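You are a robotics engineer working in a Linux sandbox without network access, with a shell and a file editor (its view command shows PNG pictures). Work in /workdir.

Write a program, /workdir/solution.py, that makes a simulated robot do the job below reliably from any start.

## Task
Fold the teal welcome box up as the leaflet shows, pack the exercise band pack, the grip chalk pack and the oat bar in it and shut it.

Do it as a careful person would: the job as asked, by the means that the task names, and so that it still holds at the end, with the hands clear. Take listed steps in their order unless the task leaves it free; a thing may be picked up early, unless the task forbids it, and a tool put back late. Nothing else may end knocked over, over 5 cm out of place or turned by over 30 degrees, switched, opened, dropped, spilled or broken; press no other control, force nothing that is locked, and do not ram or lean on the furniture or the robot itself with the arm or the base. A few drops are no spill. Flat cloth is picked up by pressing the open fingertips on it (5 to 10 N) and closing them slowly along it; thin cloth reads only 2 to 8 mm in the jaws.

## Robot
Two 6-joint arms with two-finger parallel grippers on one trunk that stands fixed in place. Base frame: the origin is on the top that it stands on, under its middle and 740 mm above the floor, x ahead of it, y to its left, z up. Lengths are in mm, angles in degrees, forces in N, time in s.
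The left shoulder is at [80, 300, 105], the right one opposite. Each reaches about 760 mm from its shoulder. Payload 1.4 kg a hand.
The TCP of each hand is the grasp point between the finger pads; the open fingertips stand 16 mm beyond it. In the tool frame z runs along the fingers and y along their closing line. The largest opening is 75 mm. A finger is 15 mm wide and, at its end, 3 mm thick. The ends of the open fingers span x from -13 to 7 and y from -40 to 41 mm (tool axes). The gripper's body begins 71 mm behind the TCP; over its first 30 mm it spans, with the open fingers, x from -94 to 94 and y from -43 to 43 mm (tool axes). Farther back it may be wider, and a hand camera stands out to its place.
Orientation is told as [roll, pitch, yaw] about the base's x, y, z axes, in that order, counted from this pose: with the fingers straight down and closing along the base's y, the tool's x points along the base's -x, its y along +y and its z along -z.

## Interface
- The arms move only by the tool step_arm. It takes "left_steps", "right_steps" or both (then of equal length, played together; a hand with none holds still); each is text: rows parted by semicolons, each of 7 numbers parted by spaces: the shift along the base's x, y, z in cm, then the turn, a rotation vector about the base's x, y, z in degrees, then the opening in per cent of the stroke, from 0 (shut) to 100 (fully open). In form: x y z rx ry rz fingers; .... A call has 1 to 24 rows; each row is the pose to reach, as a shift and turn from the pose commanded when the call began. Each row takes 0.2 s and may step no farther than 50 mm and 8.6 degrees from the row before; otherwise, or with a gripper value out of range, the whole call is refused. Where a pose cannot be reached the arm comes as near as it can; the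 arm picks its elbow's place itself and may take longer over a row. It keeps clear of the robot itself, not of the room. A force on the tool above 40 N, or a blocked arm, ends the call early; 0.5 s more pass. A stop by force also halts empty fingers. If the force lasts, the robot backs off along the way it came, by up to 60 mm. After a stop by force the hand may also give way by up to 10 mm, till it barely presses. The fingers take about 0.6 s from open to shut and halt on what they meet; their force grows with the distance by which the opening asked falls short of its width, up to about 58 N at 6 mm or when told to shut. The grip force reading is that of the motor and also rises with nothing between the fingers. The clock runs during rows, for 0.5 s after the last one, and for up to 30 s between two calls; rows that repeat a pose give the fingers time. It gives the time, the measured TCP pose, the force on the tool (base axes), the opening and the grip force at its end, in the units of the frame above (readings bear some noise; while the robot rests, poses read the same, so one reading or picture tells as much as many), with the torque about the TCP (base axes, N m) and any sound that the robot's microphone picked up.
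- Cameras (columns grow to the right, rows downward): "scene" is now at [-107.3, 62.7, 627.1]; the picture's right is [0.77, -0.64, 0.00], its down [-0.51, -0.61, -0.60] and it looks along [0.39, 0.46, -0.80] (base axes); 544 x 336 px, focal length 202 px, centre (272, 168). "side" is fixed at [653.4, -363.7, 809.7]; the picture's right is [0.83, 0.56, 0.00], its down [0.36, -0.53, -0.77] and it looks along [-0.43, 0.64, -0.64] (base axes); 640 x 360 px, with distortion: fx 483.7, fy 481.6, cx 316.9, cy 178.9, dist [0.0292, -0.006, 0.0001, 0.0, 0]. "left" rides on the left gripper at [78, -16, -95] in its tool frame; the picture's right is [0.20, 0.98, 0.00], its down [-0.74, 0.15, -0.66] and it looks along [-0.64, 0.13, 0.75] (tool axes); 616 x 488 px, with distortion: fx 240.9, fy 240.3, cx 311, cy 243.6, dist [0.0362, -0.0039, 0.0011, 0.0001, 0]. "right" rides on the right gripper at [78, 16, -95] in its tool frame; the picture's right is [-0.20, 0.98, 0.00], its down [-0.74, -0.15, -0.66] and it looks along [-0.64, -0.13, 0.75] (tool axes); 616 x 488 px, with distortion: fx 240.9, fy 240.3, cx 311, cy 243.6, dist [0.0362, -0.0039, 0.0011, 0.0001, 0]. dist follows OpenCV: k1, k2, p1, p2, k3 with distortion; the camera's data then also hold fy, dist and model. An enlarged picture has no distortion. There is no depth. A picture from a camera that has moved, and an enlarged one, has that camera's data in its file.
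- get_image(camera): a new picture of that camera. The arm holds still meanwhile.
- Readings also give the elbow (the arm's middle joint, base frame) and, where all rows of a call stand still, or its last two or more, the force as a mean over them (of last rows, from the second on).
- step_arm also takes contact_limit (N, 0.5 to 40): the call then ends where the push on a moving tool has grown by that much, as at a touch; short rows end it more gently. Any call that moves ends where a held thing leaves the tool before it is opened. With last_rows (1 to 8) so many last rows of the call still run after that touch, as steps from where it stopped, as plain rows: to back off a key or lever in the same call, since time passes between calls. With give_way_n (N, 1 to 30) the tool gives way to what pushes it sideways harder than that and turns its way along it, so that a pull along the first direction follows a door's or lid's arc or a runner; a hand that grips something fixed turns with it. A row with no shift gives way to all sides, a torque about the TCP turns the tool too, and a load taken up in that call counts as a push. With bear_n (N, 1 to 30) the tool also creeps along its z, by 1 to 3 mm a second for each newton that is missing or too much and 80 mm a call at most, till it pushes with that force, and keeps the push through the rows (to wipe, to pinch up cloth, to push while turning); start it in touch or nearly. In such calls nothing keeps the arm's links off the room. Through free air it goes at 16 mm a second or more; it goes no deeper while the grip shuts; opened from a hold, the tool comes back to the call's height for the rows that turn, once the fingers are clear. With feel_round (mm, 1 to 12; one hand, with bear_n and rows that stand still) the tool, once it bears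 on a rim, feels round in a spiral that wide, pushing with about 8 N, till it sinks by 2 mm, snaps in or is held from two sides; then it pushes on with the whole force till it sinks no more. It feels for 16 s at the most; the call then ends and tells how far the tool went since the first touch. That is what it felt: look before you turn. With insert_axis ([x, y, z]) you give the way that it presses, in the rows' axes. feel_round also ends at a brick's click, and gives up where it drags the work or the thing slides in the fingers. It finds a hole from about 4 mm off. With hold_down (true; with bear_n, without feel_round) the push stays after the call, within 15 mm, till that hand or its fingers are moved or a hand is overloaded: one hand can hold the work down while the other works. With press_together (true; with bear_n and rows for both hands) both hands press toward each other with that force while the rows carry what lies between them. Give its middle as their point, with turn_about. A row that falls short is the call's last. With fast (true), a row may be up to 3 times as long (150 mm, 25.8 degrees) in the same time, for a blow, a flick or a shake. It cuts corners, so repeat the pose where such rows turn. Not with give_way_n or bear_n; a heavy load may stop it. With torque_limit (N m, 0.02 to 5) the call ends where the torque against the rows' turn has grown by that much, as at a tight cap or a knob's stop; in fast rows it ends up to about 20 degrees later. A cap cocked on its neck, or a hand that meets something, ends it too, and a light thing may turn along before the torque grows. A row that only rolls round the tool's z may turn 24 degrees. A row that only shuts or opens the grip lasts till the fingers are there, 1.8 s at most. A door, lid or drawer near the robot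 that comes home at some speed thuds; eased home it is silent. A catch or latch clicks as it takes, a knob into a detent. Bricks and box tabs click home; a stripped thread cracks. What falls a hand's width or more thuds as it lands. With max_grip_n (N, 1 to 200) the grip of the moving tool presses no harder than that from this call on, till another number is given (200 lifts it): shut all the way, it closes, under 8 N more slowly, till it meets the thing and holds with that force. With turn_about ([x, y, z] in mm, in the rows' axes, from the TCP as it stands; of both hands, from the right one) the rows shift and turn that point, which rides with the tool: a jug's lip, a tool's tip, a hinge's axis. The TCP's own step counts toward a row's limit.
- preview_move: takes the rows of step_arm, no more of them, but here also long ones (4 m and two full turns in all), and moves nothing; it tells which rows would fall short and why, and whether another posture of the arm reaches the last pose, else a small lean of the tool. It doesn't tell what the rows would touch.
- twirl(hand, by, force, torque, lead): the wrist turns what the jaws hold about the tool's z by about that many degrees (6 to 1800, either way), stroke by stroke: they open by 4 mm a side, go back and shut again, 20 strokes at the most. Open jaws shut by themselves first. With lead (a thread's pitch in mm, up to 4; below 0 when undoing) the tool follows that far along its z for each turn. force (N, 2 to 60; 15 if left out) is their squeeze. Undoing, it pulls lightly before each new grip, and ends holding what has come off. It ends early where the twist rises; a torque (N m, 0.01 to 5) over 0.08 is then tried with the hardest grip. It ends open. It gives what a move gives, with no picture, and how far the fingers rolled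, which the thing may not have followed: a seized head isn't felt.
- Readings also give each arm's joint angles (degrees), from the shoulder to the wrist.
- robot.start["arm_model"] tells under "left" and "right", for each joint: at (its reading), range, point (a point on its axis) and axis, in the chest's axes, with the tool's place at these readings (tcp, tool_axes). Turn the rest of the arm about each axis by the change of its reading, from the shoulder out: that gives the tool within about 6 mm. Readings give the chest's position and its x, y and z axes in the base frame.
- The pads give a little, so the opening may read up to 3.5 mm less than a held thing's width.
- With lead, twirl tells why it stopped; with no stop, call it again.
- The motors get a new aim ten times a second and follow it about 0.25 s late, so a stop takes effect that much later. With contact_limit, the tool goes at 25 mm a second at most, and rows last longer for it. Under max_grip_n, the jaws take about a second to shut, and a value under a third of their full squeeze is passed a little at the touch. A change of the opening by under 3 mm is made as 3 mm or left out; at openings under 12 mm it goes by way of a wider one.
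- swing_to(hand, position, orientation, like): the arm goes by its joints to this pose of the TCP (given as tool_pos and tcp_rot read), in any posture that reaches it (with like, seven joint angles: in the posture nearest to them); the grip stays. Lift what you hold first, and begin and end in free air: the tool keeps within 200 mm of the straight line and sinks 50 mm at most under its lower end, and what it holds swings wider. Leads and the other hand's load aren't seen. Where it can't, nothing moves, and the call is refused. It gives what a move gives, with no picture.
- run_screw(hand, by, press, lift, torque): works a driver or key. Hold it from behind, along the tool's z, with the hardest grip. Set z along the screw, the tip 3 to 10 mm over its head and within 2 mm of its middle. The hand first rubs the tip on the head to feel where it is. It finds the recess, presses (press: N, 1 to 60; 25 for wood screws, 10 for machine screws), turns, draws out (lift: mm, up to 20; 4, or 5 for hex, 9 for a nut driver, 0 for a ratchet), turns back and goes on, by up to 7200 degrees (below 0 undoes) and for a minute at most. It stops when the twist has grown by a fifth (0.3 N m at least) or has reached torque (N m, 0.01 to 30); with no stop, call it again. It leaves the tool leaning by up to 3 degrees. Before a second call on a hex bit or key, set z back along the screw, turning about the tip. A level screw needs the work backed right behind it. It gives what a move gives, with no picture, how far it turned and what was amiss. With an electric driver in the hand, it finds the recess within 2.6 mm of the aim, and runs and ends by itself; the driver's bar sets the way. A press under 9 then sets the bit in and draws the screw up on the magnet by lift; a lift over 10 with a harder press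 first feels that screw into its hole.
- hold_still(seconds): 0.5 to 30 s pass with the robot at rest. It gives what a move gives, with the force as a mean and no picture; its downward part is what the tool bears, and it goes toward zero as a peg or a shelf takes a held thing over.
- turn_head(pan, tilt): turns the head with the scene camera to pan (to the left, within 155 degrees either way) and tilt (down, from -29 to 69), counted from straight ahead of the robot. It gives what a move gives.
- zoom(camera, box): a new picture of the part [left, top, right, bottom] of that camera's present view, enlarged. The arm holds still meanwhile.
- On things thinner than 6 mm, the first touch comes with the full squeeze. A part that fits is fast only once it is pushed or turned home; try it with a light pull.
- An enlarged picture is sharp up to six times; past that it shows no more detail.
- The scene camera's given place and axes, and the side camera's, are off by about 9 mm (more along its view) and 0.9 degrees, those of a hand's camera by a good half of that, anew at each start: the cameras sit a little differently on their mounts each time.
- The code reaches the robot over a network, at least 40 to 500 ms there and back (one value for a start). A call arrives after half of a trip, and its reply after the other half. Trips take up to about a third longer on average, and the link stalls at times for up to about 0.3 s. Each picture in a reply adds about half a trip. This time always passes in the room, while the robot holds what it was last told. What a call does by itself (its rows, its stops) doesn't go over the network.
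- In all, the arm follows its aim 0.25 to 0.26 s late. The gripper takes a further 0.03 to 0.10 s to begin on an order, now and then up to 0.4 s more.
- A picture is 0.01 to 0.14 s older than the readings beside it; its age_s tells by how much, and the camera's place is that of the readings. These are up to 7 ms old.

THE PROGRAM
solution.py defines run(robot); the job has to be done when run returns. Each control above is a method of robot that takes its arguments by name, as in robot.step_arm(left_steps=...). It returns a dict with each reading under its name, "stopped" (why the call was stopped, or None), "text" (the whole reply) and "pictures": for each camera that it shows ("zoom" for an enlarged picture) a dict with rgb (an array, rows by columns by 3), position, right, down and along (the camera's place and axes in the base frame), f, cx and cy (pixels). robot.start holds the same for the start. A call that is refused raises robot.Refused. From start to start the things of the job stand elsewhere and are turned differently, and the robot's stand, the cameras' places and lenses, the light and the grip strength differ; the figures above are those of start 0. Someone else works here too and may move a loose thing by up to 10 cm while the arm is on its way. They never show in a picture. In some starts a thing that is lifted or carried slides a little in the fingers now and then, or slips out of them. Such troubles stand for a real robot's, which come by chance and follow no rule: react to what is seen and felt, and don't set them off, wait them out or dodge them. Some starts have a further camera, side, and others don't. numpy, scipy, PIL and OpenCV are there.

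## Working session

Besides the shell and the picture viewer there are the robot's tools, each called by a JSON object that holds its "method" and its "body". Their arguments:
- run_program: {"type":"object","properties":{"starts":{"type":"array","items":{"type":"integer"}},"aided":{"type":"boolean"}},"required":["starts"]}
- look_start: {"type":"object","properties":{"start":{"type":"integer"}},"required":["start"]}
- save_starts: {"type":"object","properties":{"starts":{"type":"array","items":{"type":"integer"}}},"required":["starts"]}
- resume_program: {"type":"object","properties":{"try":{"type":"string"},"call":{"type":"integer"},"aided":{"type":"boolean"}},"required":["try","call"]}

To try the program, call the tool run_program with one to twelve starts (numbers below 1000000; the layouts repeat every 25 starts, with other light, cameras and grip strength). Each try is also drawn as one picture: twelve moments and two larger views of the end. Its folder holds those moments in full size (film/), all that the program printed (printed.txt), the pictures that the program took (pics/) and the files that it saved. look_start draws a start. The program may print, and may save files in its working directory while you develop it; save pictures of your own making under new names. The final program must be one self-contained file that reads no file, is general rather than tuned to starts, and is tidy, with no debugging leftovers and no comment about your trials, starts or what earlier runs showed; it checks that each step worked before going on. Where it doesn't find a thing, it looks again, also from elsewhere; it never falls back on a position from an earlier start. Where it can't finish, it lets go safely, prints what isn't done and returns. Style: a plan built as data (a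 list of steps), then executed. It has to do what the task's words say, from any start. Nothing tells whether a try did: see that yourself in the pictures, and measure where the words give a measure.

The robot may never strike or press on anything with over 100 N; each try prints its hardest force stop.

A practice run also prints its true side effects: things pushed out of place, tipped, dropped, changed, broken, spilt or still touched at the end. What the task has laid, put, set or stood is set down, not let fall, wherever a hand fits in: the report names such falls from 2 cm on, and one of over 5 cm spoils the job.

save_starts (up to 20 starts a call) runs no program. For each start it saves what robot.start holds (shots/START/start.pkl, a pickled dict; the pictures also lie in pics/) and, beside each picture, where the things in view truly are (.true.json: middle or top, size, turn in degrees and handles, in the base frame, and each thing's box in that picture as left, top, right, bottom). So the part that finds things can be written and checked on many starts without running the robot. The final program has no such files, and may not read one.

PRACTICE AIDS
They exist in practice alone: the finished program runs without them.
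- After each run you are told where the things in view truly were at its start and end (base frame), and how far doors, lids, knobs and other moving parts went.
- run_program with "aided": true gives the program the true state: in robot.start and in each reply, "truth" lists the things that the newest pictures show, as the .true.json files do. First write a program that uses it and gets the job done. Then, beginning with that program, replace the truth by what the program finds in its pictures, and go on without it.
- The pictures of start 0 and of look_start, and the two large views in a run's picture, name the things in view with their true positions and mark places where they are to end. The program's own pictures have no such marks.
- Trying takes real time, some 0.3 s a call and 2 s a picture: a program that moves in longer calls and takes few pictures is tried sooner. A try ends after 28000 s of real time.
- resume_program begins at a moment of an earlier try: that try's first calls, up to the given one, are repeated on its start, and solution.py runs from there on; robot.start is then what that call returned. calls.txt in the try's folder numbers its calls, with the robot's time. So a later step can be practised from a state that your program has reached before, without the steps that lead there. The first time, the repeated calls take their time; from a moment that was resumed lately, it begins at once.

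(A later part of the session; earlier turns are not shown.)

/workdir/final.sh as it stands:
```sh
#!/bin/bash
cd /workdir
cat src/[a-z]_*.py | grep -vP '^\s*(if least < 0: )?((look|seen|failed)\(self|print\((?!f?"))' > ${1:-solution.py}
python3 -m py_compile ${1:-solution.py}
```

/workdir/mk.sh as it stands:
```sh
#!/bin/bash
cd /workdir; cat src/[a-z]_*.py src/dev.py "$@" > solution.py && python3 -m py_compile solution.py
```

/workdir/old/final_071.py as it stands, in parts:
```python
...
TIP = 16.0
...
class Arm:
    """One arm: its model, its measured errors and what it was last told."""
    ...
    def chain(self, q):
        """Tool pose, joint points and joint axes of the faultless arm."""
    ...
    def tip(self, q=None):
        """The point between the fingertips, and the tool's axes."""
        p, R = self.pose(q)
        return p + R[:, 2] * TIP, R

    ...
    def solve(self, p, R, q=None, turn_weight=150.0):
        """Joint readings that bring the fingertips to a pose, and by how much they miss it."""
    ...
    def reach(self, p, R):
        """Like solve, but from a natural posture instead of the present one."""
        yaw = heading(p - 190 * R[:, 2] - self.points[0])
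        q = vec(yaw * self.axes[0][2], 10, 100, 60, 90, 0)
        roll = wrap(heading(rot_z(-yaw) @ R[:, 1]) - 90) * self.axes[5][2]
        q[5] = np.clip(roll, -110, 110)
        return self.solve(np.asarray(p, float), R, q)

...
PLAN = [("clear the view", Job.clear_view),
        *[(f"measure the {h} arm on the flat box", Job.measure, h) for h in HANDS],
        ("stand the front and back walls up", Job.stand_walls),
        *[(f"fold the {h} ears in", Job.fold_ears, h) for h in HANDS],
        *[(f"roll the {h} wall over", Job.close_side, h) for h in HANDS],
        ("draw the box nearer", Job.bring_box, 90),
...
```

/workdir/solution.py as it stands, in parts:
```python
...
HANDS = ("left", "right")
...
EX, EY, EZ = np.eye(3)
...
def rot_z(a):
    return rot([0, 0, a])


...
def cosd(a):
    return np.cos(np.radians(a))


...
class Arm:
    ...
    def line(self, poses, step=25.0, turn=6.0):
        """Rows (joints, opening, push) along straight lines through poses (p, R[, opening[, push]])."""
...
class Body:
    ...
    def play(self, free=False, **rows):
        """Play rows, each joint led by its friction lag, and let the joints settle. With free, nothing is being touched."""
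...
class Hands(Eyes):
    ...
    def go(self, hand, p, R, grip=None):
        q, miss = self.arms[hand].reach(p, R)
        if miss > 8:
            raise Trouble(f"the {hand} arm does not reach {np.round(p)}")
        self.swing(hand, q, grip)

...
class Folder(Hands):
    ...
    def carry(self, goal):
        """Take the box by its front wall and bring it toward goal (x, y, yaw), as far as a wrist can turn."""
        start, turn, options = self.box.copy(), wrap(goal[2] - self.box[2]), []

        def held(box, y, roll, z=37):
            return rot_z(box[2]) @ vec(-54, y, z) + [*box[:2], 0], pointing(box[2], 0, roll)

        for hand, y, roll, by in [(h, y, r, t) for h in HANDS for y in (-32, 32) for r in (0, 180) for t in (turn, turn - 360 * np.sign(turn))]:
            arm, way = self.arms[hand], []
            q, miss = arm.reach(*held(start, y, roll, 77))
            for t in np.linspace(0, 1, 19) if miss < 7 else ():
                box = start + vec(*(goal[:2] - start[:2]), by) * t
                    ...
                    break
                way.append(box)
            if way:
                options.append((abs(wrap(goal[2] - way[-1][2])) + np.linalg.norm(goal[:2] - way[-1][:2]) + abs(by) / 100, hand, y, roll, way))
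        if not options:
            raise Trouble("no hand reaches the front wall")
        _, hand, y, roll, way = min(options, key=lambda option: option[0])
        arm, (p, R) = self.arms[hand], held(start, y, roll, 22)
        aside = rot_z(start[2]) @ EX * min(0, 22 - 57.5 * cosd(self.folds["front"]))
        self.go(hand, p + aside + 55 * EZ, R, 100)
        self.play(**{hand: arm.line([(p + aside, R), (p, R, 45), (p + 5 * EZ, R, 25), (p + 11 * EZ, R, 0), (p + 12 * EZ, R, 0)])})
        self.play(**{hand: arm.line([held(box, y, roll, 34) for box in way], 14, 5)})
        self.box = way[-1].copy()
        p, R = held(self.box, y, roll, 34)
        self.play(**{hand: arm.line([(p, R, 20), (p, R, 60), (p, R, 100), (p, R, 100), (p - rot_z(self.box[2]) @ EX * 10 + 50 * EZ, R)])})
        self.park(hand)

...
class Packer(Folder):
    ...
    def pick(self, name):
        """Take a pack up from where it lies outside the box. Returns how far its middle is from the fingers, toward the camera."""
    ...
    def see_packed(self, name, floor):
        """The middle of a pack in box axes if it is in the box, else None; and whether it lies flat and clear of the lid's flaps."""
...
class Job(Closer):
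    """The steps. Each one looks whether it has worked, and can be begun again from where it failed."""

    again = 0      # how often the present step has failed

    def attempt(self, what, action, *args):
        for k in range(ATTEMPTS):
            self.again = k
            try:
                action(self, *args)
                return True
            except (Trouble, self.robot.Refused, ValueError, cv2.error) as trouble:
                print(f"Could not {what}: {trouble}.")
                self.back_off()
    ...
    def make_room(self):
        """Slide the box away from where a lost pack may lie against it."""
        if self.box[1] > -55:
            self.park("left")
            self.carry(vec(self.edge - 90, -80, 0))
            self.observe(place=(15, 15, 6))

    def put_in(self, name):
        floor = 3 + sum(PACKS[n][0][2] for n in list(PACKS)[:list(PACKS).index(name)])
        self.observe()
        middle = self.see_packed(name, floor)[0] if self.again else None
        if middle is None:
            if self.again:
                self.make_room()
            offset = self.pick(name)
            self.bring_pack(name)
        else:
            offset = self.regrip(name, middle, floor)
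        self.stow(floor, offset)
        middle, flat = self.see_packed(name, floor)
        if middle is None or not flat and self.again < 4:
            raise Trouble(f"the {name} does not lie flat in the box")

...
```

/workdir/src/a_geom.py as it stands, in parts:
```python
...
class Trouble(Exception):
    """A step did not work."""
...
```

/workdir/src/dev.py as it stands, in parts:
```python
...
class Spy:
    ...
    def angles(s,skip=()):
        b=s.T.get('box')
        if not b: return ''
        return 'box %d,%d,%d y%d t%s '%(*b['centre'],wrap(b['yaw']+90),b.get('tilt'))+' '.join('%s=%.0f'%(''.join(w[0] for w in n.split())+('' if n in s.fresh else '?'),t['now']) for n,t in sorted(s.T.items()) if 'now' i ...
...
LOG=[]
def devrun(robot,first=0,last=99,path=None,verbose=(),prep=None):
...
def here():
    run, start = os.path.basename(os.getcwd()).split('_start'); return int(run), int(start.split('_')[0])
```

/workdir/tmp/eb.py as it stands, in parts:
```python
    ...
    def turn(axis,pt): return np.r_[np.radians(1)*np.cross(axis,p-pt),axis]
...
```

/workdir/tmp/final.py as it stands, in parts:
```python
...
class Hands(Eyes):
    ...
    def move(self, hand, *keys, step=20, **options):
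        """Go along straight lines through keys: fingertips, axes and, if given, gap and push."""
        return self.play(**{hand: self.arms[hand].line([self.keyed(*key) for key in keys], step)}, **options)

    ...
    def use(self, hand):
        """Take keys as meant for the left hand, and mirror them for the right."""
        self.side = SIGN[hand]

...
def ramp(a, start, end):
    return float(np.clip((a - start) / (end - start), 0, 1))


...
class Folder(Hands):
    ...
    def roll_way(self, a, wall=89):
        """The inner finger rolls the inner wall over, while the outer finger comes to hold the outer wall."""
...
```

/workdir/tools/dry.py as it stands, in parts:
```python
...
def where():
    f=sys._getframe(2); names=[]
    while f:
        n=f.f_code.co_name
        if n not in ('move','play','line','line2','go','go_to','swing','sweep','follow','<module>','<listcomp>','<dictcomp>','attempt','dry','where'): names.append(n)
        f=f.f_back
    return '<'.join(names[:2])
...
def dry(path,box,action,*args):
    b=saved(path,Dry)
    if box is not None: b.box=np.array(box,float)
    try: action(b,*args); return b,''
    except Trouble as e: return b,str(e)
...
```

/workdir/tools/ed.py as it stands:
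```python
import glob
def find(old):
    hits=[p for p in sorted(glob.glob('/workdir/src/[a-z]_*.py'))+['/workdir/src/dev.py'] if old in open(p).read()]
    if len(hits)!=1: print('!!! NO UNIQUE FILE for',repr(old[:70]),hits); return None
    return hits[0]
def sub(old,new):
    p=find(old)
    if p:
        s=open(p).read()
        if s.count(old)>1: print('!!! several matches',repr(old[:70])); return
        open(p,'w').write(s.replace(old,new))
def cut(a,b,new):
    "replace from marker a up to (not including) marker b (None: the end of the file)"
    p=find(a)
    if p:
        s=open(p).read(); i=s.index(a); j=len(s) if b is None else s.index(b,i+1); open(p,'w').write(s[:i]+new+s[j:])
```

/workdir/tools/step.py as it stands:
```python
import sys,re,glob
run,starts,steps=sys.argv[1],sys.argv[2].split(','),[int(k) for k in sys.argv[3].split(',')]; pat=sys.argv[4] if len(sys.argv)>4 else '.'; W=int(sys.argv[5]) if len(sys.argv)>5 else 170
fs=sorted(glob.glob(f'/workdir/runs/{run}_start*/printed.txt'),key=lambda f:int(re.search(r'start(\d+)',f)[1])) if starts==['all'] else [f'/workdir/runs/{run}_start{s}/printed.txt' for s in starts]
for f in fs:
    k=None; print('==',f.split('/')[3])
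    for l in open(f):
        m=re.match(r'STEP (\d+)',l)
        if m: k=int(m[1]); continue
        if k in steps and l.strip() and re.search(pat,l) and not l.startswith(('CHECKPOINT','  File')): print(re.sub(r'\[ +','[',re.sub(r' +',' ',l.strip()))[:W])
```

```bash
cd /workdir; cat tools/dry.py; grep -n "def solve" -A22 src/b_*.py
```

```text
exec(open('/workdir/tools/off.py').read())
import collections
def look(*a,**k): pass
def items(b): return ''
W=collections.defaultdict(lambda:[0,999,999,999])
_line=Arm.line
def where():
    f=sys._getframe(2); names=[]
    while f:
        n=f.f_code.co_name
        if n not in ('move','play','line','line2','go','go_to','swing','sweep','follow','<module>','<listcomp>','<dictcomp>','attempt','dry','where'): names.append(n)
        f=f.f_back
    return '<'.join(names[:2])
def line2(s,poses,*a,**k):
    rows=_line(s,poses,*a,**k)
    m=np.linalg.norm(s.tip(rows[-1][0])[0]-poses[-1][0])+0.7*np.linalg.norm(rotvec(s.tip(rows[-1][0])[1]@poses[-1][1].T))
    w=W[where()+':'+s.hand[0]]; w[0]=max(w[0],m); return rows
Arm.line=line2
class Dry(Job):
    def play(s,free=False,**rows):
        rows={h:r for h,r in rows.items() if h in HANDS}
        for k in range(max(len(r) for r in rows.values())):
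            for h,r in rows.items():
                a=s.arms[h]; a.aim,a.grip,a.push=r[min(k,len(r)-1)]; a.q=a.told=a.aim
            for h in rows:
                a=s.arms[h]; w=W[where()+':'+h[0]]; w[1]=min(w[1],s.clearance(h,a.aim)); w[3]=min(w[3],np.minimum(a.aim-a.lo,a.hi-a.aim).min())
                if s.box is not None: w[2]=min(w[2],s.limb_room(h,a.aim,s.box))
        for h in rows: s.reply[h+'_ft_force']=-s.arms[h].push; s.reply[h+'_finger_gap']=s.arms[h].grip*.75
    def observe(s,spread=None,*a,**k):
        for n in spread or {}: s.folds.setdefault(n,0)
    def lay_out(s,*a): pass
    def face(s,*a): pass
    def dwell(s,*a): pass
    def trim(s,*a,**k): pass
    def anchor(s,*a): pass
def dry(path,box,action,*args):
    b=saved(path,Dry)
    if box is not None: b.box=np.array(box,float)
    try: action(b,*args); return b,''
    except Trouble as e: return b,str(e)
def report(show=lambda w:w[0]>2 or w[1]<25 or w[2]<10):
    print('   ',' ; '.join('%s miss%.0f clr%.0f limb%.0f'%(k,*w[:3]) for k,w in W.items() if show(w))); W.clear()
85:    def solve(self, p, R, q=None, turn_weight=150.0):
86-        """Joint readings that bring the fingertips to a pose, and by how much they miss it."""
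87-        q = np.array(self.aim if q is None else q)
88-        w = np.r_[1, 1, 1, [turn_weight] * 3]
89-        for _ in range(40):
90-            at, A = self.tip(q)
91-            miss = np.r_[p - at, cv2.Rodrigues(R @ A.T)[0].ravel()] * w
92-            if np.abs(miss).max() < 0.05:
93-                break
94-            t, A, points, axes = self.chain(q)
95-            jac = np.vstack([np.cross(axes, t + A[:, 2] * TIP - points).T, axes.T]) * w[:, None]
96-            slope = jac.T @ miss
97-            jac[:, ((q <= self.lo) & (slope < 0)) | ((q >= self.hi) & (slope > 0))] = 0
98-            step = np.degrees(np.linalg.solve(jac.T @ jac + 10 * np.eye(6), jac.T @ miss))
99-            if np.abs(step).max() < 0.003:
100-                break
101-            q = np.clip(q + step * min(1, 20 / np.abs(step).max()), self.lo, self.hi)
102-        return q, np.linalg.norm(miss)
103-
104-    def reach(self, p, R):
105-        """Like solve, but from a natural posture instead of the present one."""
106-        yaw = heading(p - 190 * R[:, 2] - self.points[0])
107-        q = vec(yaw * self.axes[0][2], 10, 100, 60, 90, 0)
```

```bash
cd /workdir; cat > tmp/e.py <<'E'
from ed import *
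cut('''        w = np.r_[1, 1, 1, [turn_weight] * 3]
        for _ in range(40):''','''    def reach(self, p, R):''','''        w, tried = np.r_[1, 1, 1, [turn_weight] * 3], []
        for _ in range(40):
            at, A = self.tip(q)
            miss = np.r_[p - at, cv2.Rodrigues(R @ A.T)[0].ravel()] * w
            tried.append((q, np.linalg.norm(miss)))
            if np.abs(miss).max() < 0.05:
                break
            t, A, points, axes = self.chain(q)
            jac = np.vstack([np.cross(axes, t + A[:, 2] * TIP - points).T, axes.T]) * w[:, None]
            while True:
                step = np.degrees(np.linalg.solve(jac.T @ jac + 10 * np.eye(6), jac.T @ miss))
                at_limit = ((q <= self.lo) & (step < 0)) | ((q >= self.hi) & (step > 0))
                if not jac[:, at_limit].any():
                    break
                jac[:, at_limit] = 0
            if np.abs(step).max() < 0.003:
                break
            q = np.clip(q + step * min(1, 20 / np.abs(step).max()), self.lo, self.hi)
        return min(tried, key=lambda found: found[1])

''')
E
./py tmp/e.py; cat > tmp/t.py <<'E'
exec(open('/workdir/tools/dry.py').read())
import time
old={}; exec(open('/workdir/old/final_071.py').read(),old)
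new_solve=Arm.solve; LOGS=[]
def both(s,p,R,q=None,tw=150.0):
    a=new_solve(s,p,R,q,tw); b=old['Arm'].solve(s,p,R,q,tw)
    LOGS.append((where(),tw,a[1],b[1],np.abs(a[0]-b[0]).max(),a[0],b[0])); return a
Arm.solve=both
def gapfix(cls):
    cls.gap=lambda s,h: 9 if sys._getframe(1).f_code.co_name=='roll_home' else 3
    cls.clicked=lambda s: True
    cls.require=lambda s,*a: None
    cls.match=lambda s,*a: True
    cls.hand_view=lambda s,*a: None
gapfix(Dry)
for st in (26,30,37):
    for k in (3,4,5,6,7,8,12,13,14,15):
        step=PLAN[k]
        b,err=dry(f'068_start{st}/s{k-1}.pkl',None,*step[1:])
        if err: print(st,k,err)
print(len(LOGS))
import collections
C=collections.Counter()
for w,tw,a,b,d,qa,qb in LOGS:
    if d>1 and min(a,b)<12: C[(w,tw,'better' if a<b-0.3 else 'worse' if a>b+0.3 else 'same')]+=1
    if a>b+1 and b<12: print(w,tw,round(a,1),round(b,1),qa,qb)
print(C)
E
time ./py tmp/t.py 2>&1 | tail -30
```

```text
Traceback (most recent call last):
  File "/workdir/tmp/t.py", line 19, in <module>
    b,err=dry(f'068_start{st}/s{k-1}.pkl',None,*step[1:])
          ~~~^^^^^^^^^^^^^^^^^^^^^^^^^^^^^^^^^^^^^^^^^^^^
  File "<string>", line 37, in dry
  File "<string>", line 15, in saved
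  File "<string>", line 2064, in restore
FileNotFoundError: [Errno 2] No such file or directory: '/workdir/runs/068_start37/s11.pkl'
real	2m8.925s
user	2m8.110s
sys	0m0.377s
```

```bash
cd /workdir; sed -i 's/for st in (26,30,37)/for st in (26,30,33)/' tmp/t.py; time ./py tmp/t.py 2>&1 | tail -30
```

```text
6595
Counter({('routes<park', 40.0, 'better'): 23, ('routes<hold_tuck', 40.0, 'better'): 16, ('routes<carry', 40.0, 'better'): 15, ('routes<shut', 40.0, 'better'): 10, ('routes<fold_wing', 40.0, 'better'): 7, ('routes<fold_ear', 40.0, 'better'): 4, ('routes<carry', 40.0, 'same'): 3, ('reach<carry', 150.0, 'better'): 2, ('routes<fold_ear', 40.0, 'same'): 2, ('routes<hold_back', 40.0, 'better'): 1, ('routes<park', 40.0, 'same'): 1})
real	2m15.516s
user	2m15.143s
sys	0m0.308s
```

```bash
cd /workdir; cat > tmp/e.py <<'E'
from ed import *
sub('''        aside = rot_z(start[2]) @ EX * min(0, 22 - 57.5 * cosd(self.folds["front"]))
        self.go(hand, p + aside + 55 * EZ, R, 100)
        self.play(**{hand: arm.line([(p + aside, R), (p, R, 45), (p + 5 * EZ, R, 25), (p + 11 * EZ, R, 0), (p + 12 * EZ, R, 0)])})''',
'''        aside = rot_z(start[2]) @ EX * min(0, 22 - 57.5 * cosd(self.folds["front"]))
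        wide, spring = (50, 0) if all(self.folds.get(h + " wall", 0) > 80 for h in HANDS) else (100, 10)
        self.go(hand, p + aside + 55 * EZ, R, wide)
        self.play(**{hand: arm.line([(p + aside, R), (p, R, 45), (p + 5 * EZ, R, 25), (p + 11 * EZ, R, 0), (p + 12 * EZ, R, 0)])})''')
sub('''arm.line([(p, R, 20), (p, R, 60), (p, R, 100), (p, R, 100), (p - rot_z(self.box[2]) @ EX * 10 + 50 * EZ, R)])})''',
'''arm.line([(p, R, g) for g in (20, 0.6 * wide, wide, wide)] + [(p - rot_z(self.box[2]) @ EX * spring + 50 * EZ, R)])})''')
sub('''        """Take the box by its front wall and bring it toward goal (x, y, yaw), as far as a wrist can turn."""''',
'''        """Take the box by its front wall and bring it toward goal (x, y, yaw), as far as a wrist can turn.

        Once the sides hold that wall upright, the jaws open only halfway, which keeps them off the packs."""''')
sub('''        middle = self.see_packed(name, floor)[0] if self.again else None
        if middle is None:
            if self.again:
                self.make_room()
            offset = self.pick(name)
''','''        middle = self.see_packed(name, floor)[0] if self.taken == name else None
        if middle is None:
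            if self.taken == name:
                self.make_room()
            offset = self.pick(name)
            self.taken = name
''')
sub('''    again = 0      # how often the present step has failed
''','''    again = 0         # how often the present step has failed
    taken = None      # the pack that was last taken toward the box
''')
E
./py tmp/e.py; ./final.sh; diff old/final_071.py solution.py
```

```text
197c197
<         w = np.r_[1, 1, 1, [turn_weight] * 3]
---
>         w, tried = np.r_[1, 1, 1, [turn_weight] * 3], []
200a201
>             tried.append((q, np.linalg.norm(miss)))
205,207c206,211
<             slope = jac.T @ miss
<             jac[:, ((q <= self.lo) & (slope < 0)) | ((q >= self.hi) & (slope > 0))] = 0
<             step = np.degrees(np.linalg.solve(jac.T @ jac + 10 * np.eye(6), jac.T @ miss))
---
>             while True:
>                 step = np.degrees(np.linalg.solve(jac.T @ jac + 10 * np.eye(6), jac.T @ miss))
>                 at_limit = ((q <= self.lo) & (step < 0)) | ((q >= self.hi) & (step > 0))
>                 if not jac[:, at_limit].any():
>                     break
>                 jac[:, at_limit] = 0
211c215
<         return q, np.linalg.norm(miss)
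---
>         return min(tried, key=lambda found: found[1])
1183c1187,1189
<         """Take the box by its front wall and bring it toward goal (x, y, yaw), as far as a wrist can turn."""
---
>         """Take the box by its front wall and bring it toward goal (x, y, yaw), as far as a wrist can turn.
> 
>         Once the sides hold that wall upright, the jaws open only halfway, which keeps them off the packs."""
1205c1211,1212
<         self.go(hand, p + aside + 55 * EZ, R, 100)
---
>         wide, spring = (50, 0) if all(self.folds.get(h + " wall", 0) > 80 for h in HANDS) else (100, 10)
>         self.go(hand, p + aside + 55 * EZ, R, wide)
1210c1217
<         self.play(**{hand: arm.line([(p, R, 20), (p, R, 60), (p, R, 100), (p, R, 100), (p - rot_z(self.box[2]) @ EX * 10 + 50 * EZ, R)])})
---
>         self.play(**{hand: arm.line([(p, R, g) for g in (20, 0.6 * wide, wide, wide)] + [(p - rot_z(self.box[2]) @ EX * spring + 50 * EZ, R)])})
1752c1759,1760
<     again = 0      # how often the present step has failed
---
>     again = 0         # how often the present step has failed
>     taken = None      # the pack that was last taken toward the box
1912c1920
<         middle = self.see_packed(name, floor)[0] if self.again else None
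---
>         middle = self.see_packed(name, floor)[0] if self.taken == name else None
1914c1922
<             if self.again:
---
>             if self.taken == name:
1916a1925
>             self.taken = name
```

```bash
cd /workdir; cat exp/full.py; cat tools/s.sh; cat > exp/inject.py <<'E'
import sys
def caller(n):
    return sys._getframe(n).f_code.co_name
def once(name,wrapper,tag,when=lambda s,*a,**k:True):
    orig=getattr(Job,name); st={'done':False}
    def f(s,*a,**k):
        if st['done'] or not when(s,*a,**k): return orig(s,*a,**k)
        st['done']=True; LOG.append('INJ#%d %s'%(s.robot.n,tag)); print('INJECT',tag); return wrapper(orig,s,*a,**k)
    setattr(Job,name,f)
def after(orig,s,*a,**k):
    orig(s,*a,**k); raise Trouble('inj')
def inside(*names):
    f=sys._getframe(1); seen_=[]
    while f: seen_.append(f.f_code.co_name); f=f.f_back
    return all(n in seen_ for n in names)
def part(share,fail=False):
    def w(orig,s,hand,way,angles,*a,**k):
        orig(s,hand,way,angles[:max(1,int(len(angles)*share))],*a,**k)
        if fail: raise Trouble('inj')
    return w
def mid_roll(until):
    def w(orig,s,hand,start=92,wall=89):
        s.use(hand)
        for p in np.linspace(start+2,until,12).reshape(-1,3):
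            s.move(hand,*[(P,A,gap,2.5*ramp(a,170,130)*n) for a in p for P,A,n,gap in [s.roll_way(a,wall+(89-wall)*ramp(a,88,108))]])
        raise Trouble('inj')
    return w
def side_fault(hand,k):
    on=lambda s,h,*a,**kw: h==hand
    if k==0: once('raise_side',after,hand+' raised',on)
    if k==1: once('roll_half',after,hand+' half',on)
    if k==2: once('roll_home',mid_roll(125),hand+' roll125',on)
    if k==3: once('roll_home',mid_roll(155),hand+' roll155',on)
    if k==4: once('roll_home',after,hand+' home',on)
def shut_fault(k):
    n=[0]
    def nth(m):
        def when(s,*a,**kw):
            if not inside('shut'): return False
            n[0]+=1; return n[0]==m
        return when
    if k==0: once('sweep',part(1,True),'shut1',nth(1))
    if k==1: once('sweep',part(0.7,True),'shut2half',nth(2))
    if k==2: once('sweep',part(1,True),'shut2',nth(2))
    if k==3: once('sweep',part(0.55),'shut3',nth(3))
def faults(i):
    if i%4==0: once('sweep',part(0.4,True),'front low',lambda *a,**k:inside('lift_front'))
    if i%4==1: once('sweep',part(0.4,True),'back low',lambda *a,**k:inside('lift_lid'))
    if i%4==2: once('bend_wall',after,'back bent',lambda s,w,h:w=='back')
    if i%3==0: once('fold_ear',lambda o,s,w,h:o(s,w,h,until=115,seconds=1),'left back ear',lambda s,w,h:(w,h)==('back','left'))
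    if i%3==1: once('fold_ear',lambda o,s,w,h:o(s,w,h,until=115,seconds=1),'right front ear',lambda s,w,h:(w,h)==('front','right'))
    side_fault('left',i%6); side_fault('right',i//2)
    if i%3==0: once('fold_wing',lambda o,s,h:o(s,h,until=125,seconds=1),'left wing',lambda s,h:h=='left')
    if i%3==1: once('fold_wing',lambda o,s,h:o(s,h,until=100,seconds=1),'right wing',lambda s,h:h=='right')
    if i%3==2: once('crease_tuck',after,'tuck')
    shut_fault(i%4)
def run(robot):
    faults(here()[1]%12)
    devrun(robot)
E
./mk.sh exp/inject.py
```

```text
def run(robot):
    devrun(robot, verbose=(15,))
#!/bin/bash
# s.sh run starts steps regex dropregex
python3 /workdir/tools/step.py "$1" "$2" "$3" "${4:-.}" 400 | sed -E "s/(${5:-lbe|lfe|rbe|rfe})\??=[0-9-]+( |$)//g; s/ t0//" | cut -c1-${6:-190}
```

{"method": "run_program", "body": {"starts": [52,53,54,55,56,57,58,59,60,61,62,63], "aided": true}}

```text
start 52: the program ran to its end; ended at 1449 s after 655 calls; force stops 0; side effects: none; picture: runs/072_start52/film.png
truly, at the start (base frame, mm): teal welcome box middle [234.0, 227.0, 2.0], turned 75.0 degrees; exercise band pack middle [53.0, 546.0, 17.0], turned 121.0 degrees; teal welcome box inside top [230.0, 228.0, 3.0], turned 75.0 degrees; grip chalk pack middle [133.0, 587.0, 17.0], turned 117.0 degrees; oat bar middle [209.0, 626.0, 16.0], turned 114.0 degrees; teal welcome box right front ear middle [341.0, 310.0, 2.0], turned to -0.0 degrees (shut 90.0, open 0.0); teal welcome box front wall middle [314.0, 205.0, 2.0], turned to 0.0 degrees (shut 90.0, open 0.0); teal welcome box right outer wall middle [265.0, 340.0, 2.0], turned to -0.0 degrees (shut 90.0, open 0.0); teal welcome box right wall top middle [274.0, 372.0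, 2.0], turned to 0.0 degrees (shut 90.0, open 0.0); teal welcome box right inner wall middle [282.0, 402.0, 2.0], turned to 0.0 degrees (shut 90.0, open 0.0); teal welcome box right back ear middle [184.0, 353.0, 2.0], turned to 0.0 degrees (shut 90.0, open 0.0); teal welcome box left front ear middle [284.0, 101.0, 2.0], turned to -0.0 degrees (shut 90.0, open 0.0); teal welcome box back wall middle [154.0, 249.0, 2.0], turned to -0.0 degrees (shut 90.0, open 0.0); teal welcome box left outer wall middle [203.0, 114.0, 2.0], turned to -0.0 degrees (shut 90.0, open 0.0); teal welcome box left wall top middle [194.0, 82.0, 2.0], turned to 0.0 degrees (shut 90.0, open 0.0); teal welcome box right lid wing middle [101.0, 365.0, 2.0], turned to 0.0 degrees (shut 90.0, open 0.0)
truly, at the end (base frame, mm): teal welcome box middle [265.0, -8.0, 2.0], turned -89.0 degrees; exercise band pack middle [53.0, 546.0, 17.0], turned 121.0 degrees; teal welcome box inside top [269.0, -8.0, 3.0], turned -89.0 degrees; grip chalk pack middle [133.0, 587.0, 17.0], turned 117.0 degrees; oat bar middle [209.0, 626.0, 16.0], turned 114.0 degrees; teal welcome box right inner wall middle [269.0, -188.0, 15.0], turned to 0.8 degrees (shut 90.0, open 0.0); teal welcome box right wall top middle [268.0, -158.0, 3.0], turned to 20.3 degrees (shut 90.0, open 0.0); teal welcome box right outer wall middle [268.0, -126.0, 2.0], turned to 0.3 degrees (shut 90.0, open 0.0); teal welcome box right front ear middle [227.0, -114.0, 29.0], turned to 34.4 degrees (shut 90.0, open 0.0); teal welcome box right lid wing middle [322.0, -106.0, 113.0], turned to -0.1 degrees (shut 90.0, open 0.0); teal welcome box right back ear middle [297.0, -91.0, 29.0], turned to 93.8 degrees (shut 90.0, open 0.0);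 teal welcome box left lid wing middle [318.0, 91.0, 113.0], turned to 0.1 degrees (shut 90.0, open 0.0); teal welcome box left wall top middle [264.0, 77.0, 60.0], turned to 87.2 degrees (shut 90.0, open 0.0); teal welcome box left outer wall middle [264.0, 80.0, 31.0], turned to 89.5 degrees (shut 90.0, open 0.0); teal welcome box left front ear middle [234.0, 76.0, 29.0], turned to 89.5 degrees (shut 90.0, open 0.0); teal welcome box left inner wall middle [264.0, 73.0, 31.0], turned to 92.1 degrees (shut 90.0, open 0.0)
truly, parts that move: teal welcome box right front ear turns from 90 (shut) to 0 (open) degrees: -0 at the start, -6.7 to 113.1 on the way, 34.4 at the end; teal welcome box front wall turns from 90 (shut) to 0 (open) degrees: 0 at the start, 0 to 139.6 on the way, 90.1 at the end; teal welcome box right outer wall turns from 90 (shut) to 0 (open) degrees: -0 at the start, -0 to 5.7 on the way, 0.3 at the end; teal welcome box right wall top turns from 90 (shut) to 0 (open) degrees: 0 at the start, 0 to 37.9 on the way, 20.3 at the end; teal welcome box right inner wall turns from 90 (shut) to 0 (open) degrees: 0 at the start, -0.9 to 13.9 on the way, 0.8 at the end; teal welcome box right back ear turns from 90 (shut) to 0 (open) degrees: 0 at the start, -0.2 to 159.1 on the way, 93.8 at the end; teal welcome box left front ear turns from 90 (shut) to 0 (open) degrees: -0 at the start, -6.7 to 155.6 on the way, 89.5 at the end; teal welcome box back wall turns from 90 (shut) to 0 (open) degrees: -0 at the start, -0.1 to 134.3 on the way, 89.7 at the end
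                                                                                                                                                                                                                                                                                                                                                                                                                                                                                                                                                                                                                                                                                                                                                                                                                                                                                                                                                                                                                                                                                                                                                                                                                                                                                                                                                                                                                                                                                                                                                                                                                                                                                                                                                                                                                                                                                                                   
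INJ#148 front low | retry#152 inj | INJ#272 right front ear | INJ#314 left home | retry#324 inj | INJ#372 right roll125 | retry#377 inj | retry#415 the side wall does not go home | retry#451 the side wall does not go home | retry#495 the side wall does not go home | retry#533 the side wall does not go home | retry#571 the side wall does not go home | retry#610 the side wall does not go home | retry#647 the side wall does not go home | FAILED 7 roll the right wall over
box 265,-8,2 y1 t0 bw?=90 fw?=90 lbe?=90 lfe=90 liw=92 low=90 lwt=87 rbe=94 rfe=34 rwt=20 exerc [ 53. 546.  17.] y121 t0 grip  [133. 587.  17.] y117 t0 oat b [209. 626.  16.] y114 t0

start 53: the program ran to its end; ended at 1591 s after 664 calls; force stops 2, the hardest at 40 N; side effects: none; picture: runs/072_start53/film.png
truly, at the start (base frame, mm): teal welcome box middle [229.0, 235.0, 2.0], turned 101.0 degrees; exercise band pack middle [30.0, 503.0, 17.0], turned 116.0 degrees; teal welcome box inside top [225.0, 234.0, 3.0], turned 101.0 degrees; grip chalk pack middle [113.0, 537.0, 17.0], turned 112.0 degrees; oat bar middle [192.0, 569.0, 16.0], turned 109.0 degrees; teal welcome box front wall middle [310.0, 251.0, 2.0], turned to 0.0 degrees (shut 90.0, open 0.0); teal welcome box right front ear middle [288.0, 358.0, 2.0], turned to -0.0 degrees (shut 90.0, open 0.0); teal welcome box left front ear middle [330.0, 144.0, 2.0], turned to -0.0 degrees (shut 90.0, open 0.0); teal welcome box right outer wall middle [206.0, 351.0, 2.0], turned to -0.0 degrees (shut 90.0, open 0.0); teal welcome box right wall top middle [200.0, 382.0, 2.0], turned to 0.0 degrees (shut 90.0, open 0.0); teal welcome box left outer wall middle [252.0, 120.0, 2.0], turned to -0.0 degrees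 (shut 90.0, open 0.0); teal welcome box right inner wall middle [194.0, 413.0, 2.0], turned to 0.0 degrees (shut 90.0, open 0.0); teal welcome box left wall top middle [258.0, 88.0, 2.0], turned to 0.0 degrees (shut 90.0, open 0.0); teal welcome box back wall middle [148.0, 219.0, 2.0], turned to -0.0 degrees (shut 90.0, open 0.0); teal welcome box left inner wall middle [264.0, 57.0, 2.0], turned to 0.0 degrees (shut 90.0, open 0.0); teal welcome box right back ear middle [128.0, 326.0, 2.0], turned to 0.0 degrees (shut 90.0, open 0.0)
truly, at the end (base frame, mm): teal welcome box middle [251.0, -3.0, 2.0], turned -91.0 degrees; exercise band pack middle [252.0, -1.0, 12.0], turned -91.0 degrees; teal welcome box inside top [255.0, -3.0, 3.0], turned -91.0 degrees; grip chalk pack middle [252.0, 0.0, 29.0], turned -91.0 degrees; oat bar middle [254.0, -5.0, 45.0], turned -91.0 degrees; welcome box board middle [118.0, 539.0, 4.0], turned 112.0 degrees; teal welcome box right wall top middle [250.0, -88.0, 60.0], turned to 89.2 degrees (shut 90.0, open 0.0); teal welcome box right outer wall middle [250.0, -91.0, 31.0], turned to 89.5 degrees (shut 90.0, open 0.0); teal welcome box left wall top middle [253.0, 82.0, 60.0], turned to 87.3 degrees (shut 90.0, open 0.0); teal welcome box left outer wall middle [253.0, 86.0, 31.0], turned to 89.5 degrees (shut 90.0, open 0.0); teal welcome box right front ear middle [219.0, -87.0, 29.0], turned to 89.8 degrees (shut 90.0, open 0.0); teal welcome box left front ear middle [222.0, 83.0, 29.0], turned to 89.5 degrees (shut 90.0, open 0.0); teal welcome box right inner wall middle [250.0, -84.0, 31.0], turned to 90.1 degrees (shut 90.0, open 0.0); teal welcome box right back ear middle [279.0, -88.0, 29.0], turned to 89.7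 degrees (shut 90.0, open 0.0); teal welcome box left inner wall middle [253.0, 79.0, 31.0], turned to 92.0 degrees (shut 90.0, open 0.0); teal welcome box left back ear middle [283.0, 82.0, 29.0], turned to 89.5 degrees (shut 90.0, open 0.0)
truly, parts that move: teal welcome box front wall turns from 90 (shut) to 0 (open) degrees: 0 at the start, 0 to 140.5 on the way, 89.3 at the end; teal welcome box right front ear turns from 90 (shut) to 0 (open) degrees: -0 at the start, -8.4 to 158.8 on the way, 89.8 at the end; teal welcome box left front ear turns from 90 (shut) to 0 (open) degrees: -0 at the start, -8.4 to 156.2 on the way, 89.5 at the end; teal welcome box right outer wall turns from 90 (shut) to 0 (open) degrees: -0 at the start, -0 to 90.5 on the way, 89.5 at the end; teal welcome box right wall top turns from 90 (shut) to 0 (open) degrees: 0 at the start, -0.1 to 98.5 on the way, 89.2 at the end; teal welcome box left outer wall turns from 90 (shut) to 0 (open) degrees: -0 at the start, -0.6 to 90.5 on the way, 89.5 at the end; teal welcome box right inner wall turns from 90 (shut) to 0 (open) degrees: 0 at the start, 0 to 108 on the way, 90.1 at the end; teal welcome box left wall top turns from 90 (shut) to 0 (open) degrees: 0 at the start, 0 to 93.6 on the way, 87.3 at the end
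                                                                                                                                                                                                                                                                                                                                                                                                                                                                                                                                                                                                                                                                                                                                                                                                                                                                                                                                                                                                                                                                                                                                                                                                                                                                                                                                                                                                                                                                                                                                                                                                                                                                                                                                                                                                                                                                                                                                                                                                                                                                                                                                                             
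INJ#163 back low | retry#167 inj | INJ#369 right roll125 | retry#374 inj | retry#440 the exercise band pack is not in the jaws | INJ#578 tuck | retry#586 inj | INJ#619 shut2half | retry#624 inj
box 251,-3,2 y-1 t0 bw?=91 fw?=89 lbe=90 lfe=90 liw=92 llw?=103 low=90 lwt=87 l?=91 rbe=90 rfe=90 riw=90 rlw?=101 row=90 rwt=89 tf?=88 exerc [252.  -1.  12.] y-91 t0 grip  [252.   0.  29.] y-91 t0 oat b [254.  -5.  45.] y-91 t0

start 54: the program ran to its end; ended at 583 s after 217 calls; force stops 0; side effects: none; picture: runs/072_start54/film.png
truly, at the start (base frame, mm): teal welcome box middle [201.0, 206.0, 2.0], turned 94.0 degrees; exercise band pack middle [58.0, 532.0, 17.0], turned 112.0 degrees; teal welcome box inside top [197.0, 206.0, 3.0], turned 94.0 degrees; grip chalk pack middle [143.0, 560.0, 17.0], turned 108.0 degrees; oat bar middle [224.0, 586.0, 16.0], turned 105.0 degrees; teal welcome box right front ear middle [275.0, 320.0, 2.0], turned to -0.0 degrees (shut 90.0, open 0.0); teal welcome box front wall middle [283.0, 212.0, 2.0], turned to 0.0 degrees (shut 90.0, open 0.0); teal welcome box right outer wall middle [193.0, 323.0, 2.0], turned to -0.0 degrees (shut 90.0, open 0.0); teal welcome box right wall top middle [191.0, 356.0, 2.0], turned to 0.0 degrees (shut 90.0, open 0.0); teal welcome box left front ear middle [289.0, 103.0, 2.0], turned to -0.0 degrees (shut 90.0, open 0.0); teal welcome box right inner wall middle [189.0, 387.0, 2.0], turned to 0.0 degrees (shut 90.0, open 0.0); teal welcome box left outer wall middle [209.0, 89.0, 2.0], turned to -0.0 degrees (shut 90.0, open 0.0); teal welcome box right back ear middle [112.0, 309.0, 2.0], turned to 0.0 degrees (shut 90.0, open 0.0); teal welcome box back wall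 middle [118.0, 201.0, 2.0], turned to -0.0 degrees (shut 90.0, open 0.0); teal welcome box left wall top middle [211.0, 57.0, 2.0], turned to 0.0 degrees (shut 90.0, open 0.0); teal welcome box left inner wall middle [213.0, 25.0, 2.0], turned to 0.0 degrees (shut 90.0, open 0.0)
truly, at the end (base frame, mm): teal welcome box middle [306.0, 37.0, 2.0], turned -178.0 degrees; exercise band pack middle [58.0, 532.0, 17.0], turned 112.0 degrees; teal welcome box inside top [306.0, 33.0, 3.0], turned -178.0 degrees; grip chalk pack middle [143.0, 560.0, 17.0], turned 108.0 degrees; oat bar middle [224.0, 586.0, 16.0], turned 105.0 degrees; welcome box board middle [148.0, 561.0, 4.0], turned 108.0 degrees; teal welcome box right front ear middle [195.0, 90.0, 29.0], turned to -1.0 degrees (shut 90.0, open 0.0); teal welcome box front wall middle [303.0, 94.0, 30.0], turned to 83.7 degrees (shut 90.0, open 0.0); teal welcome box right lid wing middle [211.0, -59.0, 106.0], turned to 0.2 degrees (shut 90.0, open 0.0); teal welcome box tuck flap middle [310.0, -81.0, 179.0], turned to 1.2 degrees (shut 90.0, open 0.0); teal welcome box lid middle [309.0, -55.0, 105.0], turned to -0.0 degrees (shut 90.0, open 0.0); teal welcome box right back ear middle [200.0, -31.0, 28.0], turned to 0.3 degrees (shut 90.0, open 0.0); teal welcome box left front ear middle [412.0, 99.0, 29.0], turned to -1.0 degrees (shut 90.0, open 0.0); teal welcome box back wall middle [308.0, -27.0, 29.0], turned to 70.1 degrees (shut 90.0, open 0.0); teal welcome box right outer wall middle [188.0, 32.0, 2.0], turned to 0.0 degrees (shut 90.0, open 0.0); teal welcome box right wall top middle [156.0, 31.0, 2.0], turned to -0.0 degrees (shut 90.0, open 0.0)
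truly, parts that move: teal welcome box right front ear turns from 90 (shut) to 0 (open) degrees: -0 at the start, -8.9 to 0.1 on the way, -1 at the end; teal welcome box front wall turns from 90 (shut) to 0 (open) degrees: 0 at the start, 0 to 140.7 on the way, 83.7 at the end; teal welcome box right outer wall turns from 90 (shut) to 0 (open) degrees: -0 at the start, -0 to 0.2 on the way, 0 at the end; teal welcome box right wall top turns from 90 (shut) to 0 (open) degrees: 0 at the start, 0 to 0 on the way, -0 at the end; teal welcome box left front ear turns from 90 (shut) to 0 (open) degrees: -0 at the start, -8.9 to 0.1 on the way, -1 at the end; teal welcome box right inner wall turns from 90 (shut) to 0 (open) degrees: 0 at the start, 0 to 0 on the way, 0 at the end; teal welcome box left outer wall turns from 90 (shut) to 0 (open) degrees: -0 at the start, -0.6 to 0.2 on the way, -0.6 at the end; teal welcome box right back ear turns from 90 (shut) to 0 (open) degrees: 0 at the start, 0 to 0.3 on the way, 0.3 at the end
                                                                                                                                                                                                                                                                                                                                                                                                                                                                                                                                                                                                                                                                                                                                                                                                                                                                                                                                                                                                                                                                                                                                                                                                                                                                                                                                                                                                        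                                                                                                                                                                                                                                                                                                                                                                                                                                                                                                                                                                                                                                                          
INJ#175 back bent | retry#182 inj | retry#190 the right arm finds no free way | retry#194 the right arm finds no free way | retry#198 the right arm finds no free way | retry#202 the right arm finds no free way | retry#206 the right arm finds no free way | retry#210 the right arm finds no free way | retry#214 the right arm finds no free way | FAILED 3 stand the front and back walls up
box 306,37,2 y-88 t0 bw=70 fw=84 exerc [ 58. 532.  17.] y112 t0 grip  [143. 560.  17.] y108 t0 oat b [224. 586.  16.] y105 t0

start 55: the program ran to its end; ended at 1375 s after 628 calls; force stops 0; side effects: none; picture: runs/072_start55/film.png
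truly, at the start (base frame, mm): teal welcome box middle [226.0, 240.0, 2.0], turned 105.0 degrees; exercise band pack middle [10.0, 559.0, 17.0], turned 103.0 degrees; teal welcome box inside top [222.0, 239.0, 3.0], turned 105.0 degrees; grip chalk pack middle [99.0, 573.0, 17.0], turned 99.0 degrees; oat bar middle [183.0, 587.0, 16.0], turned 96.0 degrees; teal welcome box front wall middle [305.0, 262.0, 2.0], turned to 0.0 degrees (shut 90.0, open 0.0); teal welcome box right front ear middle [275.0, 366.0, 2.0], turned to -0.0 degrees (shut 90.0, open 0.0); teal welcome box left front ear middle [333.0, 157.0, 2.0], turned to -0.0 degrees (shut 90.0, open 0.0); teal welcome box right outer wall middle [194.0, 353.0, 2.0], turned to -0.0 degrees (shut 90.0, open 0.0); teal welcome box left outer wall middle [257.0, 126.0, 2.0], turned to -0.0 degrees (shut 90.0, open 0.0); teal welcome box right wall top middle [186.0, 384.0, 2.0], turned to 0.0 degrees (shut 90.0, open 0.0); teal welcome box left wall top middle [265.0, 95.0, 2.0], turned to 0.0 degrees (shut 90.0, open 0.0); teal welcome box right inner wall middle [177.0, 415.0, 2.0], turned to 0.0 degrees (shut 90.0, open 0.0); teal welcome box left inner wall middle [274.0, 65.0, 2.0], turned to 0.0 degrees (shut 90.0, open 0.0); teal welcome box back wall middle [145.0, 218.0, 2.0], turned to -0.0 degrees (shut 90.0, open 0.0); teal welcome box right back ear middle [118.0, 323.0, 2.0], turned to 0.0 degrees (shut 90.0, open 0.0)
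truly, at the end (base frame, mm): teal welcome box middle [270.0, -4.0, 2.0], turned -88.0 degrees; exercise band pack middle [10.0, 559.0, 17.0], turned 103.0 degrees; teal welcome box inside top [274.0, -3.0, 3.0], turned -88.0 degrees; grip chalk pack middle [99.0, 573.0, 17.0], turned 99.0 degrees; oat bar middle [183.0, 587.0, 16.0], turned 96.0 degrees; teal welcome box right inner wall middle [277.0, -183.0, 13.0], turned to 0.3 degrees (shut 90.0, open 0.0); teal welcome box right wall top middle [276.0, -153.0, 3.0], turned to 18.8 degrees (shut 90.0, open 0.0); teal welcome box right front ear middle [233.0, -110.0, 29.0], turned to 32.6 degrees (shut 90.0, open 0.0); teal welcome box right outer wall middle [275.0, -121.0, 2.0], turned to 0.1 degrees (shut 90.0, open 0.0); teal welcome box left lid wing middle [322.0, 97.0, 113.0], turned to 0.2 degrees (shut 90.0, open 0.0); teal welcome box right lid wing middle [330.0, -100.0, 113.0], turned to -0.2 degrees (shut 90.0, open 0.0); teal welcome box left wall top middle [267.0, 82.0, 60.0], turned to 87.4 degrees (shut 90.0, open 0.0); teal welcome box left outer wall middle [267.0, 85.0, 31.0], turned to 89.5 degrees (shut 90.0, open 0.0); teal welcome box left front ear middle [237.0, 80.0, 29.0], turned to 89.5 degrees (shut 90.0, open 0.0); teal welcome box left inner wall middle [267.0, 78.0, 31.0], turned to 91.8 degrees (shut 90.0, open 0.0); teal welcome box left back ear middle [298.0, 83.0, 30.0], turned to 89.5 degrees (shut 90.0, open 0.0)
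truly, parts that move: teal welcome box front wall turns from 90 (shut) to 0 (open) degrees: 0 at the start, 0 to 140.5 on the way, 90 at the end; teal welcome box right front ear turns from 90 (shut) to 0 (open) degrees: -0 at the start, -8.5 to 114 on the way, 32.6 at the end; teal welcome box left front ear turns from 90 (shut) to 0 (open) degrees: -0 at the start, -8.5 to 157 on the way, 89.5 at the end; teal welcome box right outer wall turns from 90 (shut) to 0 (open) degrees: -0 at the start, -0 to 5.2 on the way, 0.1 at the end; teal welcome box left outer wall turns from 90 (shut) to 0 (open) degrees: -0 at the start, -0.5 to 90.6 on the way, 89.5 at the end; teal welcome box right wall top turns from 90 (shut) to 0 (open) degrees: 0 at the start, 0 to 37.3 on the way, 18.8 at the end; teal welcome box left wall top turns from 90 (shut) to 0 (open) degrees: 0 at the start, -0.6 to 93 on the way, 87.4 at the end; teal welcome box right inner wall turns from 90 (shut) to 0 (open) degrees: 0 at the start, -1 to 13.7 on the way, 0.3 at the end
                                                                                                                                                                                                                                                                                                                                                                                                                                                                                                                                                                                                                                                                                                                                                                                                                                                                                                                                                                                                                                                                                                                                                                                                                                                                                                                                                                                      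                                                                                                                                                                                                                                                                                                                                                                                                                                                                                                                                                                   
INJ#239 right front ear | INJ#269 left half | retry#272 inj | INJ#350 right roll155 | retry#355 inj | retry#391 the side wall does not go home | retry#429 the side wall does not go home | retry#465 the side wall does not go home | retry#504 the side wall does not go home | retry#541 the side wall does not go home | retry#584 the side wall does not go home | retry#621 the side wall does not go home | FAILED 7 roll the right wall over
box 270,-4,2 y2 t0 bw?=89 fw?=90 lbe=90 lfe=90 liw=92 low=90 lwt=87 rbe?=92 rfe=33 rwt=19 exerc [ 10. 559.  17.] y103 t0 grip  [ 99. 573.  17.] y99 t0 oat b [183. 587.  16.] y96 t0

start 56: the program ran to its end; ended at 1582 s after 670 calls; force stops 1, the hardest at 40 N; side effects: none; picture: runs/072_start56/film.png
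truly, at the start (base frame, mm): teal welcome box middle [237.0, 194.0, 2.0], turned 80.0 degrees; exercise band pack middle [33.0, 522.0, 17.0], turned 105.0 degrees; teal welcome box inside top [233.0, 195.0, 3.0], turned 80.0 degrees; grip chalk pack middle [121.0, 539.0, 17.0], turned 101.0 degrees; oat bar middle [205.0, 555.0, 16.0], turned 98.0 degrees; teal welcome box right front ear middle [336.0, 287.0, 2.0], turned to -0.0 degrees (shut 90.0, open 0.0); teal welcome box front wall middle [319.0, 180.0, 2.0], turned to -0.0 degrees (shut 90.0, open 0.0); teal welcome box right outer wall middle [257.0, 310.0, 2.0], turned to -0.0 degrees (shut 90.0, open 0.0); teal welcome box right wall top middle [263.0, 342.0, 2.0], turned to 0.0 degrees (shut 90.0, open 0.0); teal welcome box right inner wall middle [268.0, 373.0, 2.0], turned to 0.0 degrees (shut 90.0, open 0.0); teal welcome box right back ear middle [176.0, 315.0, 2.0], turned to 0.0 degrees (shut 90.0, open 0.0); teal welcome box left front ear middle [299.0, 73.0, 2.0], turned to -0.0 degrees (shut 90.0, open 0.0); teal welcome box back wall middle [155.0, 209.0, 2.0], turned to -0.0 degrees (shut 90.0, open 0.0); teal welcome box left outer wall middle [217.0, 79.0, 2.0], turned to -0.0 degrees (shut 90.0, open 0.0); teal welcome box right lid wing middle [92.0, 320.0, 2.0], turned to 0.0 degrees (shut 90.0, open 0.0); teal welcome box left wall top middle [212.0, 47.0, 2.0], turned to 0.0 degrees (shut 90.0, open 0.0)
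truly, at the end (base frame, mm): teal welcome box middle [251.0, 0.0, 2.0], turned -91.0 degrees; exercise band pack middle [253.0, 3.0, 12.0], turned -91.0 degrees; teal welcome box inside top [255.0, 0.0, 3.0], turned -91.0 degrees; grip chalk pack middle [254.0, 3.0, 29.0], turned -91.0 degrees; oat bar middle [254.0, 0.0, 45.0], turned -91.0 degrees; welcome box board middle [126.0, 540.0, 4.0], turned 101.0 degrees; teal welcome box left wall top middle [253.0, 85.0, 60.0], turned to 86.9 degrees (shut 90.0, open 0.0); teal welcome box right wall top middle [250.0, -85.0, 60.0], turned to 89.6 degrees (shut 90.0, open 0.0); teal welcome box right outer wall middle [250.0, -89.0, 31.0], turned to 89.5 degrees (shut 90.0, open 0.0); teal welcome box left outer wall middle [253.0, 88.0, 31.0], turned to 89.5 degrees (shut 90.0, open 0.0); teal welcome box left front ear middle [222.0, 86.0, 29.0], turned to 89.5 degrees (shut 90.0, open 0.0); teal welcome box right front ear middle [219.0, -85.0, 29.0], turned to 89.6 degrees (shut 90.0, open 0.0); teal welcome box right back ear middle [280.0, -86.0, 29.0], turned to 89.5 degrees (shut 90.0, open 0.0); teal welcome box left inner wall middle [253.0, 81.0, 31.0], turned to 92.4 degrees (shut 90.0, open 0.0); teal welcome box right inner wall middle [250.0, -82.0, 31.0], turned to 89.7 degrees (shut 90.0, open 0.0); teal welcome box left back ear middle [283.0, 84.0, 29.0], turned to 89.5 degrees (shut 90.0, open 0.0)
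truly, parts that move: teal welcome box right front ear turns from 90 (shut) to 0 (open) degrees: -0 at the start, -8.1 to 156.3 on the way, 89.6 at the end; teal welcome box front wall turns from 90 (shut) to 0 (open) degrees: -0 at the start, -0 to 140.4 on the way, 89.3 at the end; teal welcome box right outer wall turns from 90 (shut) to 0 (open) degrees: -0 at the start, -0 to 90.5 on the way, 89.5 at the end; teal welcome box right wall top turns from 90 (shut) to 0 (open) degrees: 0 at the start, 0 to 98.2 on the way, 89.6 at the end; teal welcome box right inner wall turns from 90 (shut) to 0 (open) degrees: 0 at the start, 0 to 106.3 on the way, 89.7 at the end; teal welcome box right back ear turns from 90 (shut) to 0 (open) degrees: 0 at the start, 0 to 158.6 on the way, 89.5 at the end; teal welcome box left front ear turns from 90 (shut) to 0 (open) degrees: -0 at the start, -8.1 to 156.5 on the way, 89.5 at the end; teal welcome box back wall turns from 90 (shut) to 0 (open) degrees: -0 at the start, -0.2 to 133.2 on the way, 91.1 at the end
                                                                                                                                                                                                                                                                                                                                                                                                                                                                                                                                                                                                                                                                                                                                                                                                                                                                                                                                                                                                                                                                                                                                                                                                                                                                                                                                                                               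                                                                                                                                                                                                                                                                                                                                                                                                                                                                                                                                                                                                                                                                                                                                                                                                    
INJ#148 front low | retry#152 inj | INJ#322 left roll125 | retry#327 inj | INJ#404 right home | retry#414 inj | INJ#582 tuck | retry#590 inj | INJ#624 shut1 | retry#629 inj
box 251,0,2 y-1 t0 bw?=91 fw?=89 lbe=90 lfe=90 liw=92 llw?=100 low=90 lwt=87 l?=91 rbe=90 rfe=90 riw=90 rlw?=103 row=90 rwt=90 tf?=88 exerc [253.   3.  12.] y-91 t0 grip  [254.   3.  29.] y-91 t0 oat b [254.   0.  45.] y-91 t0

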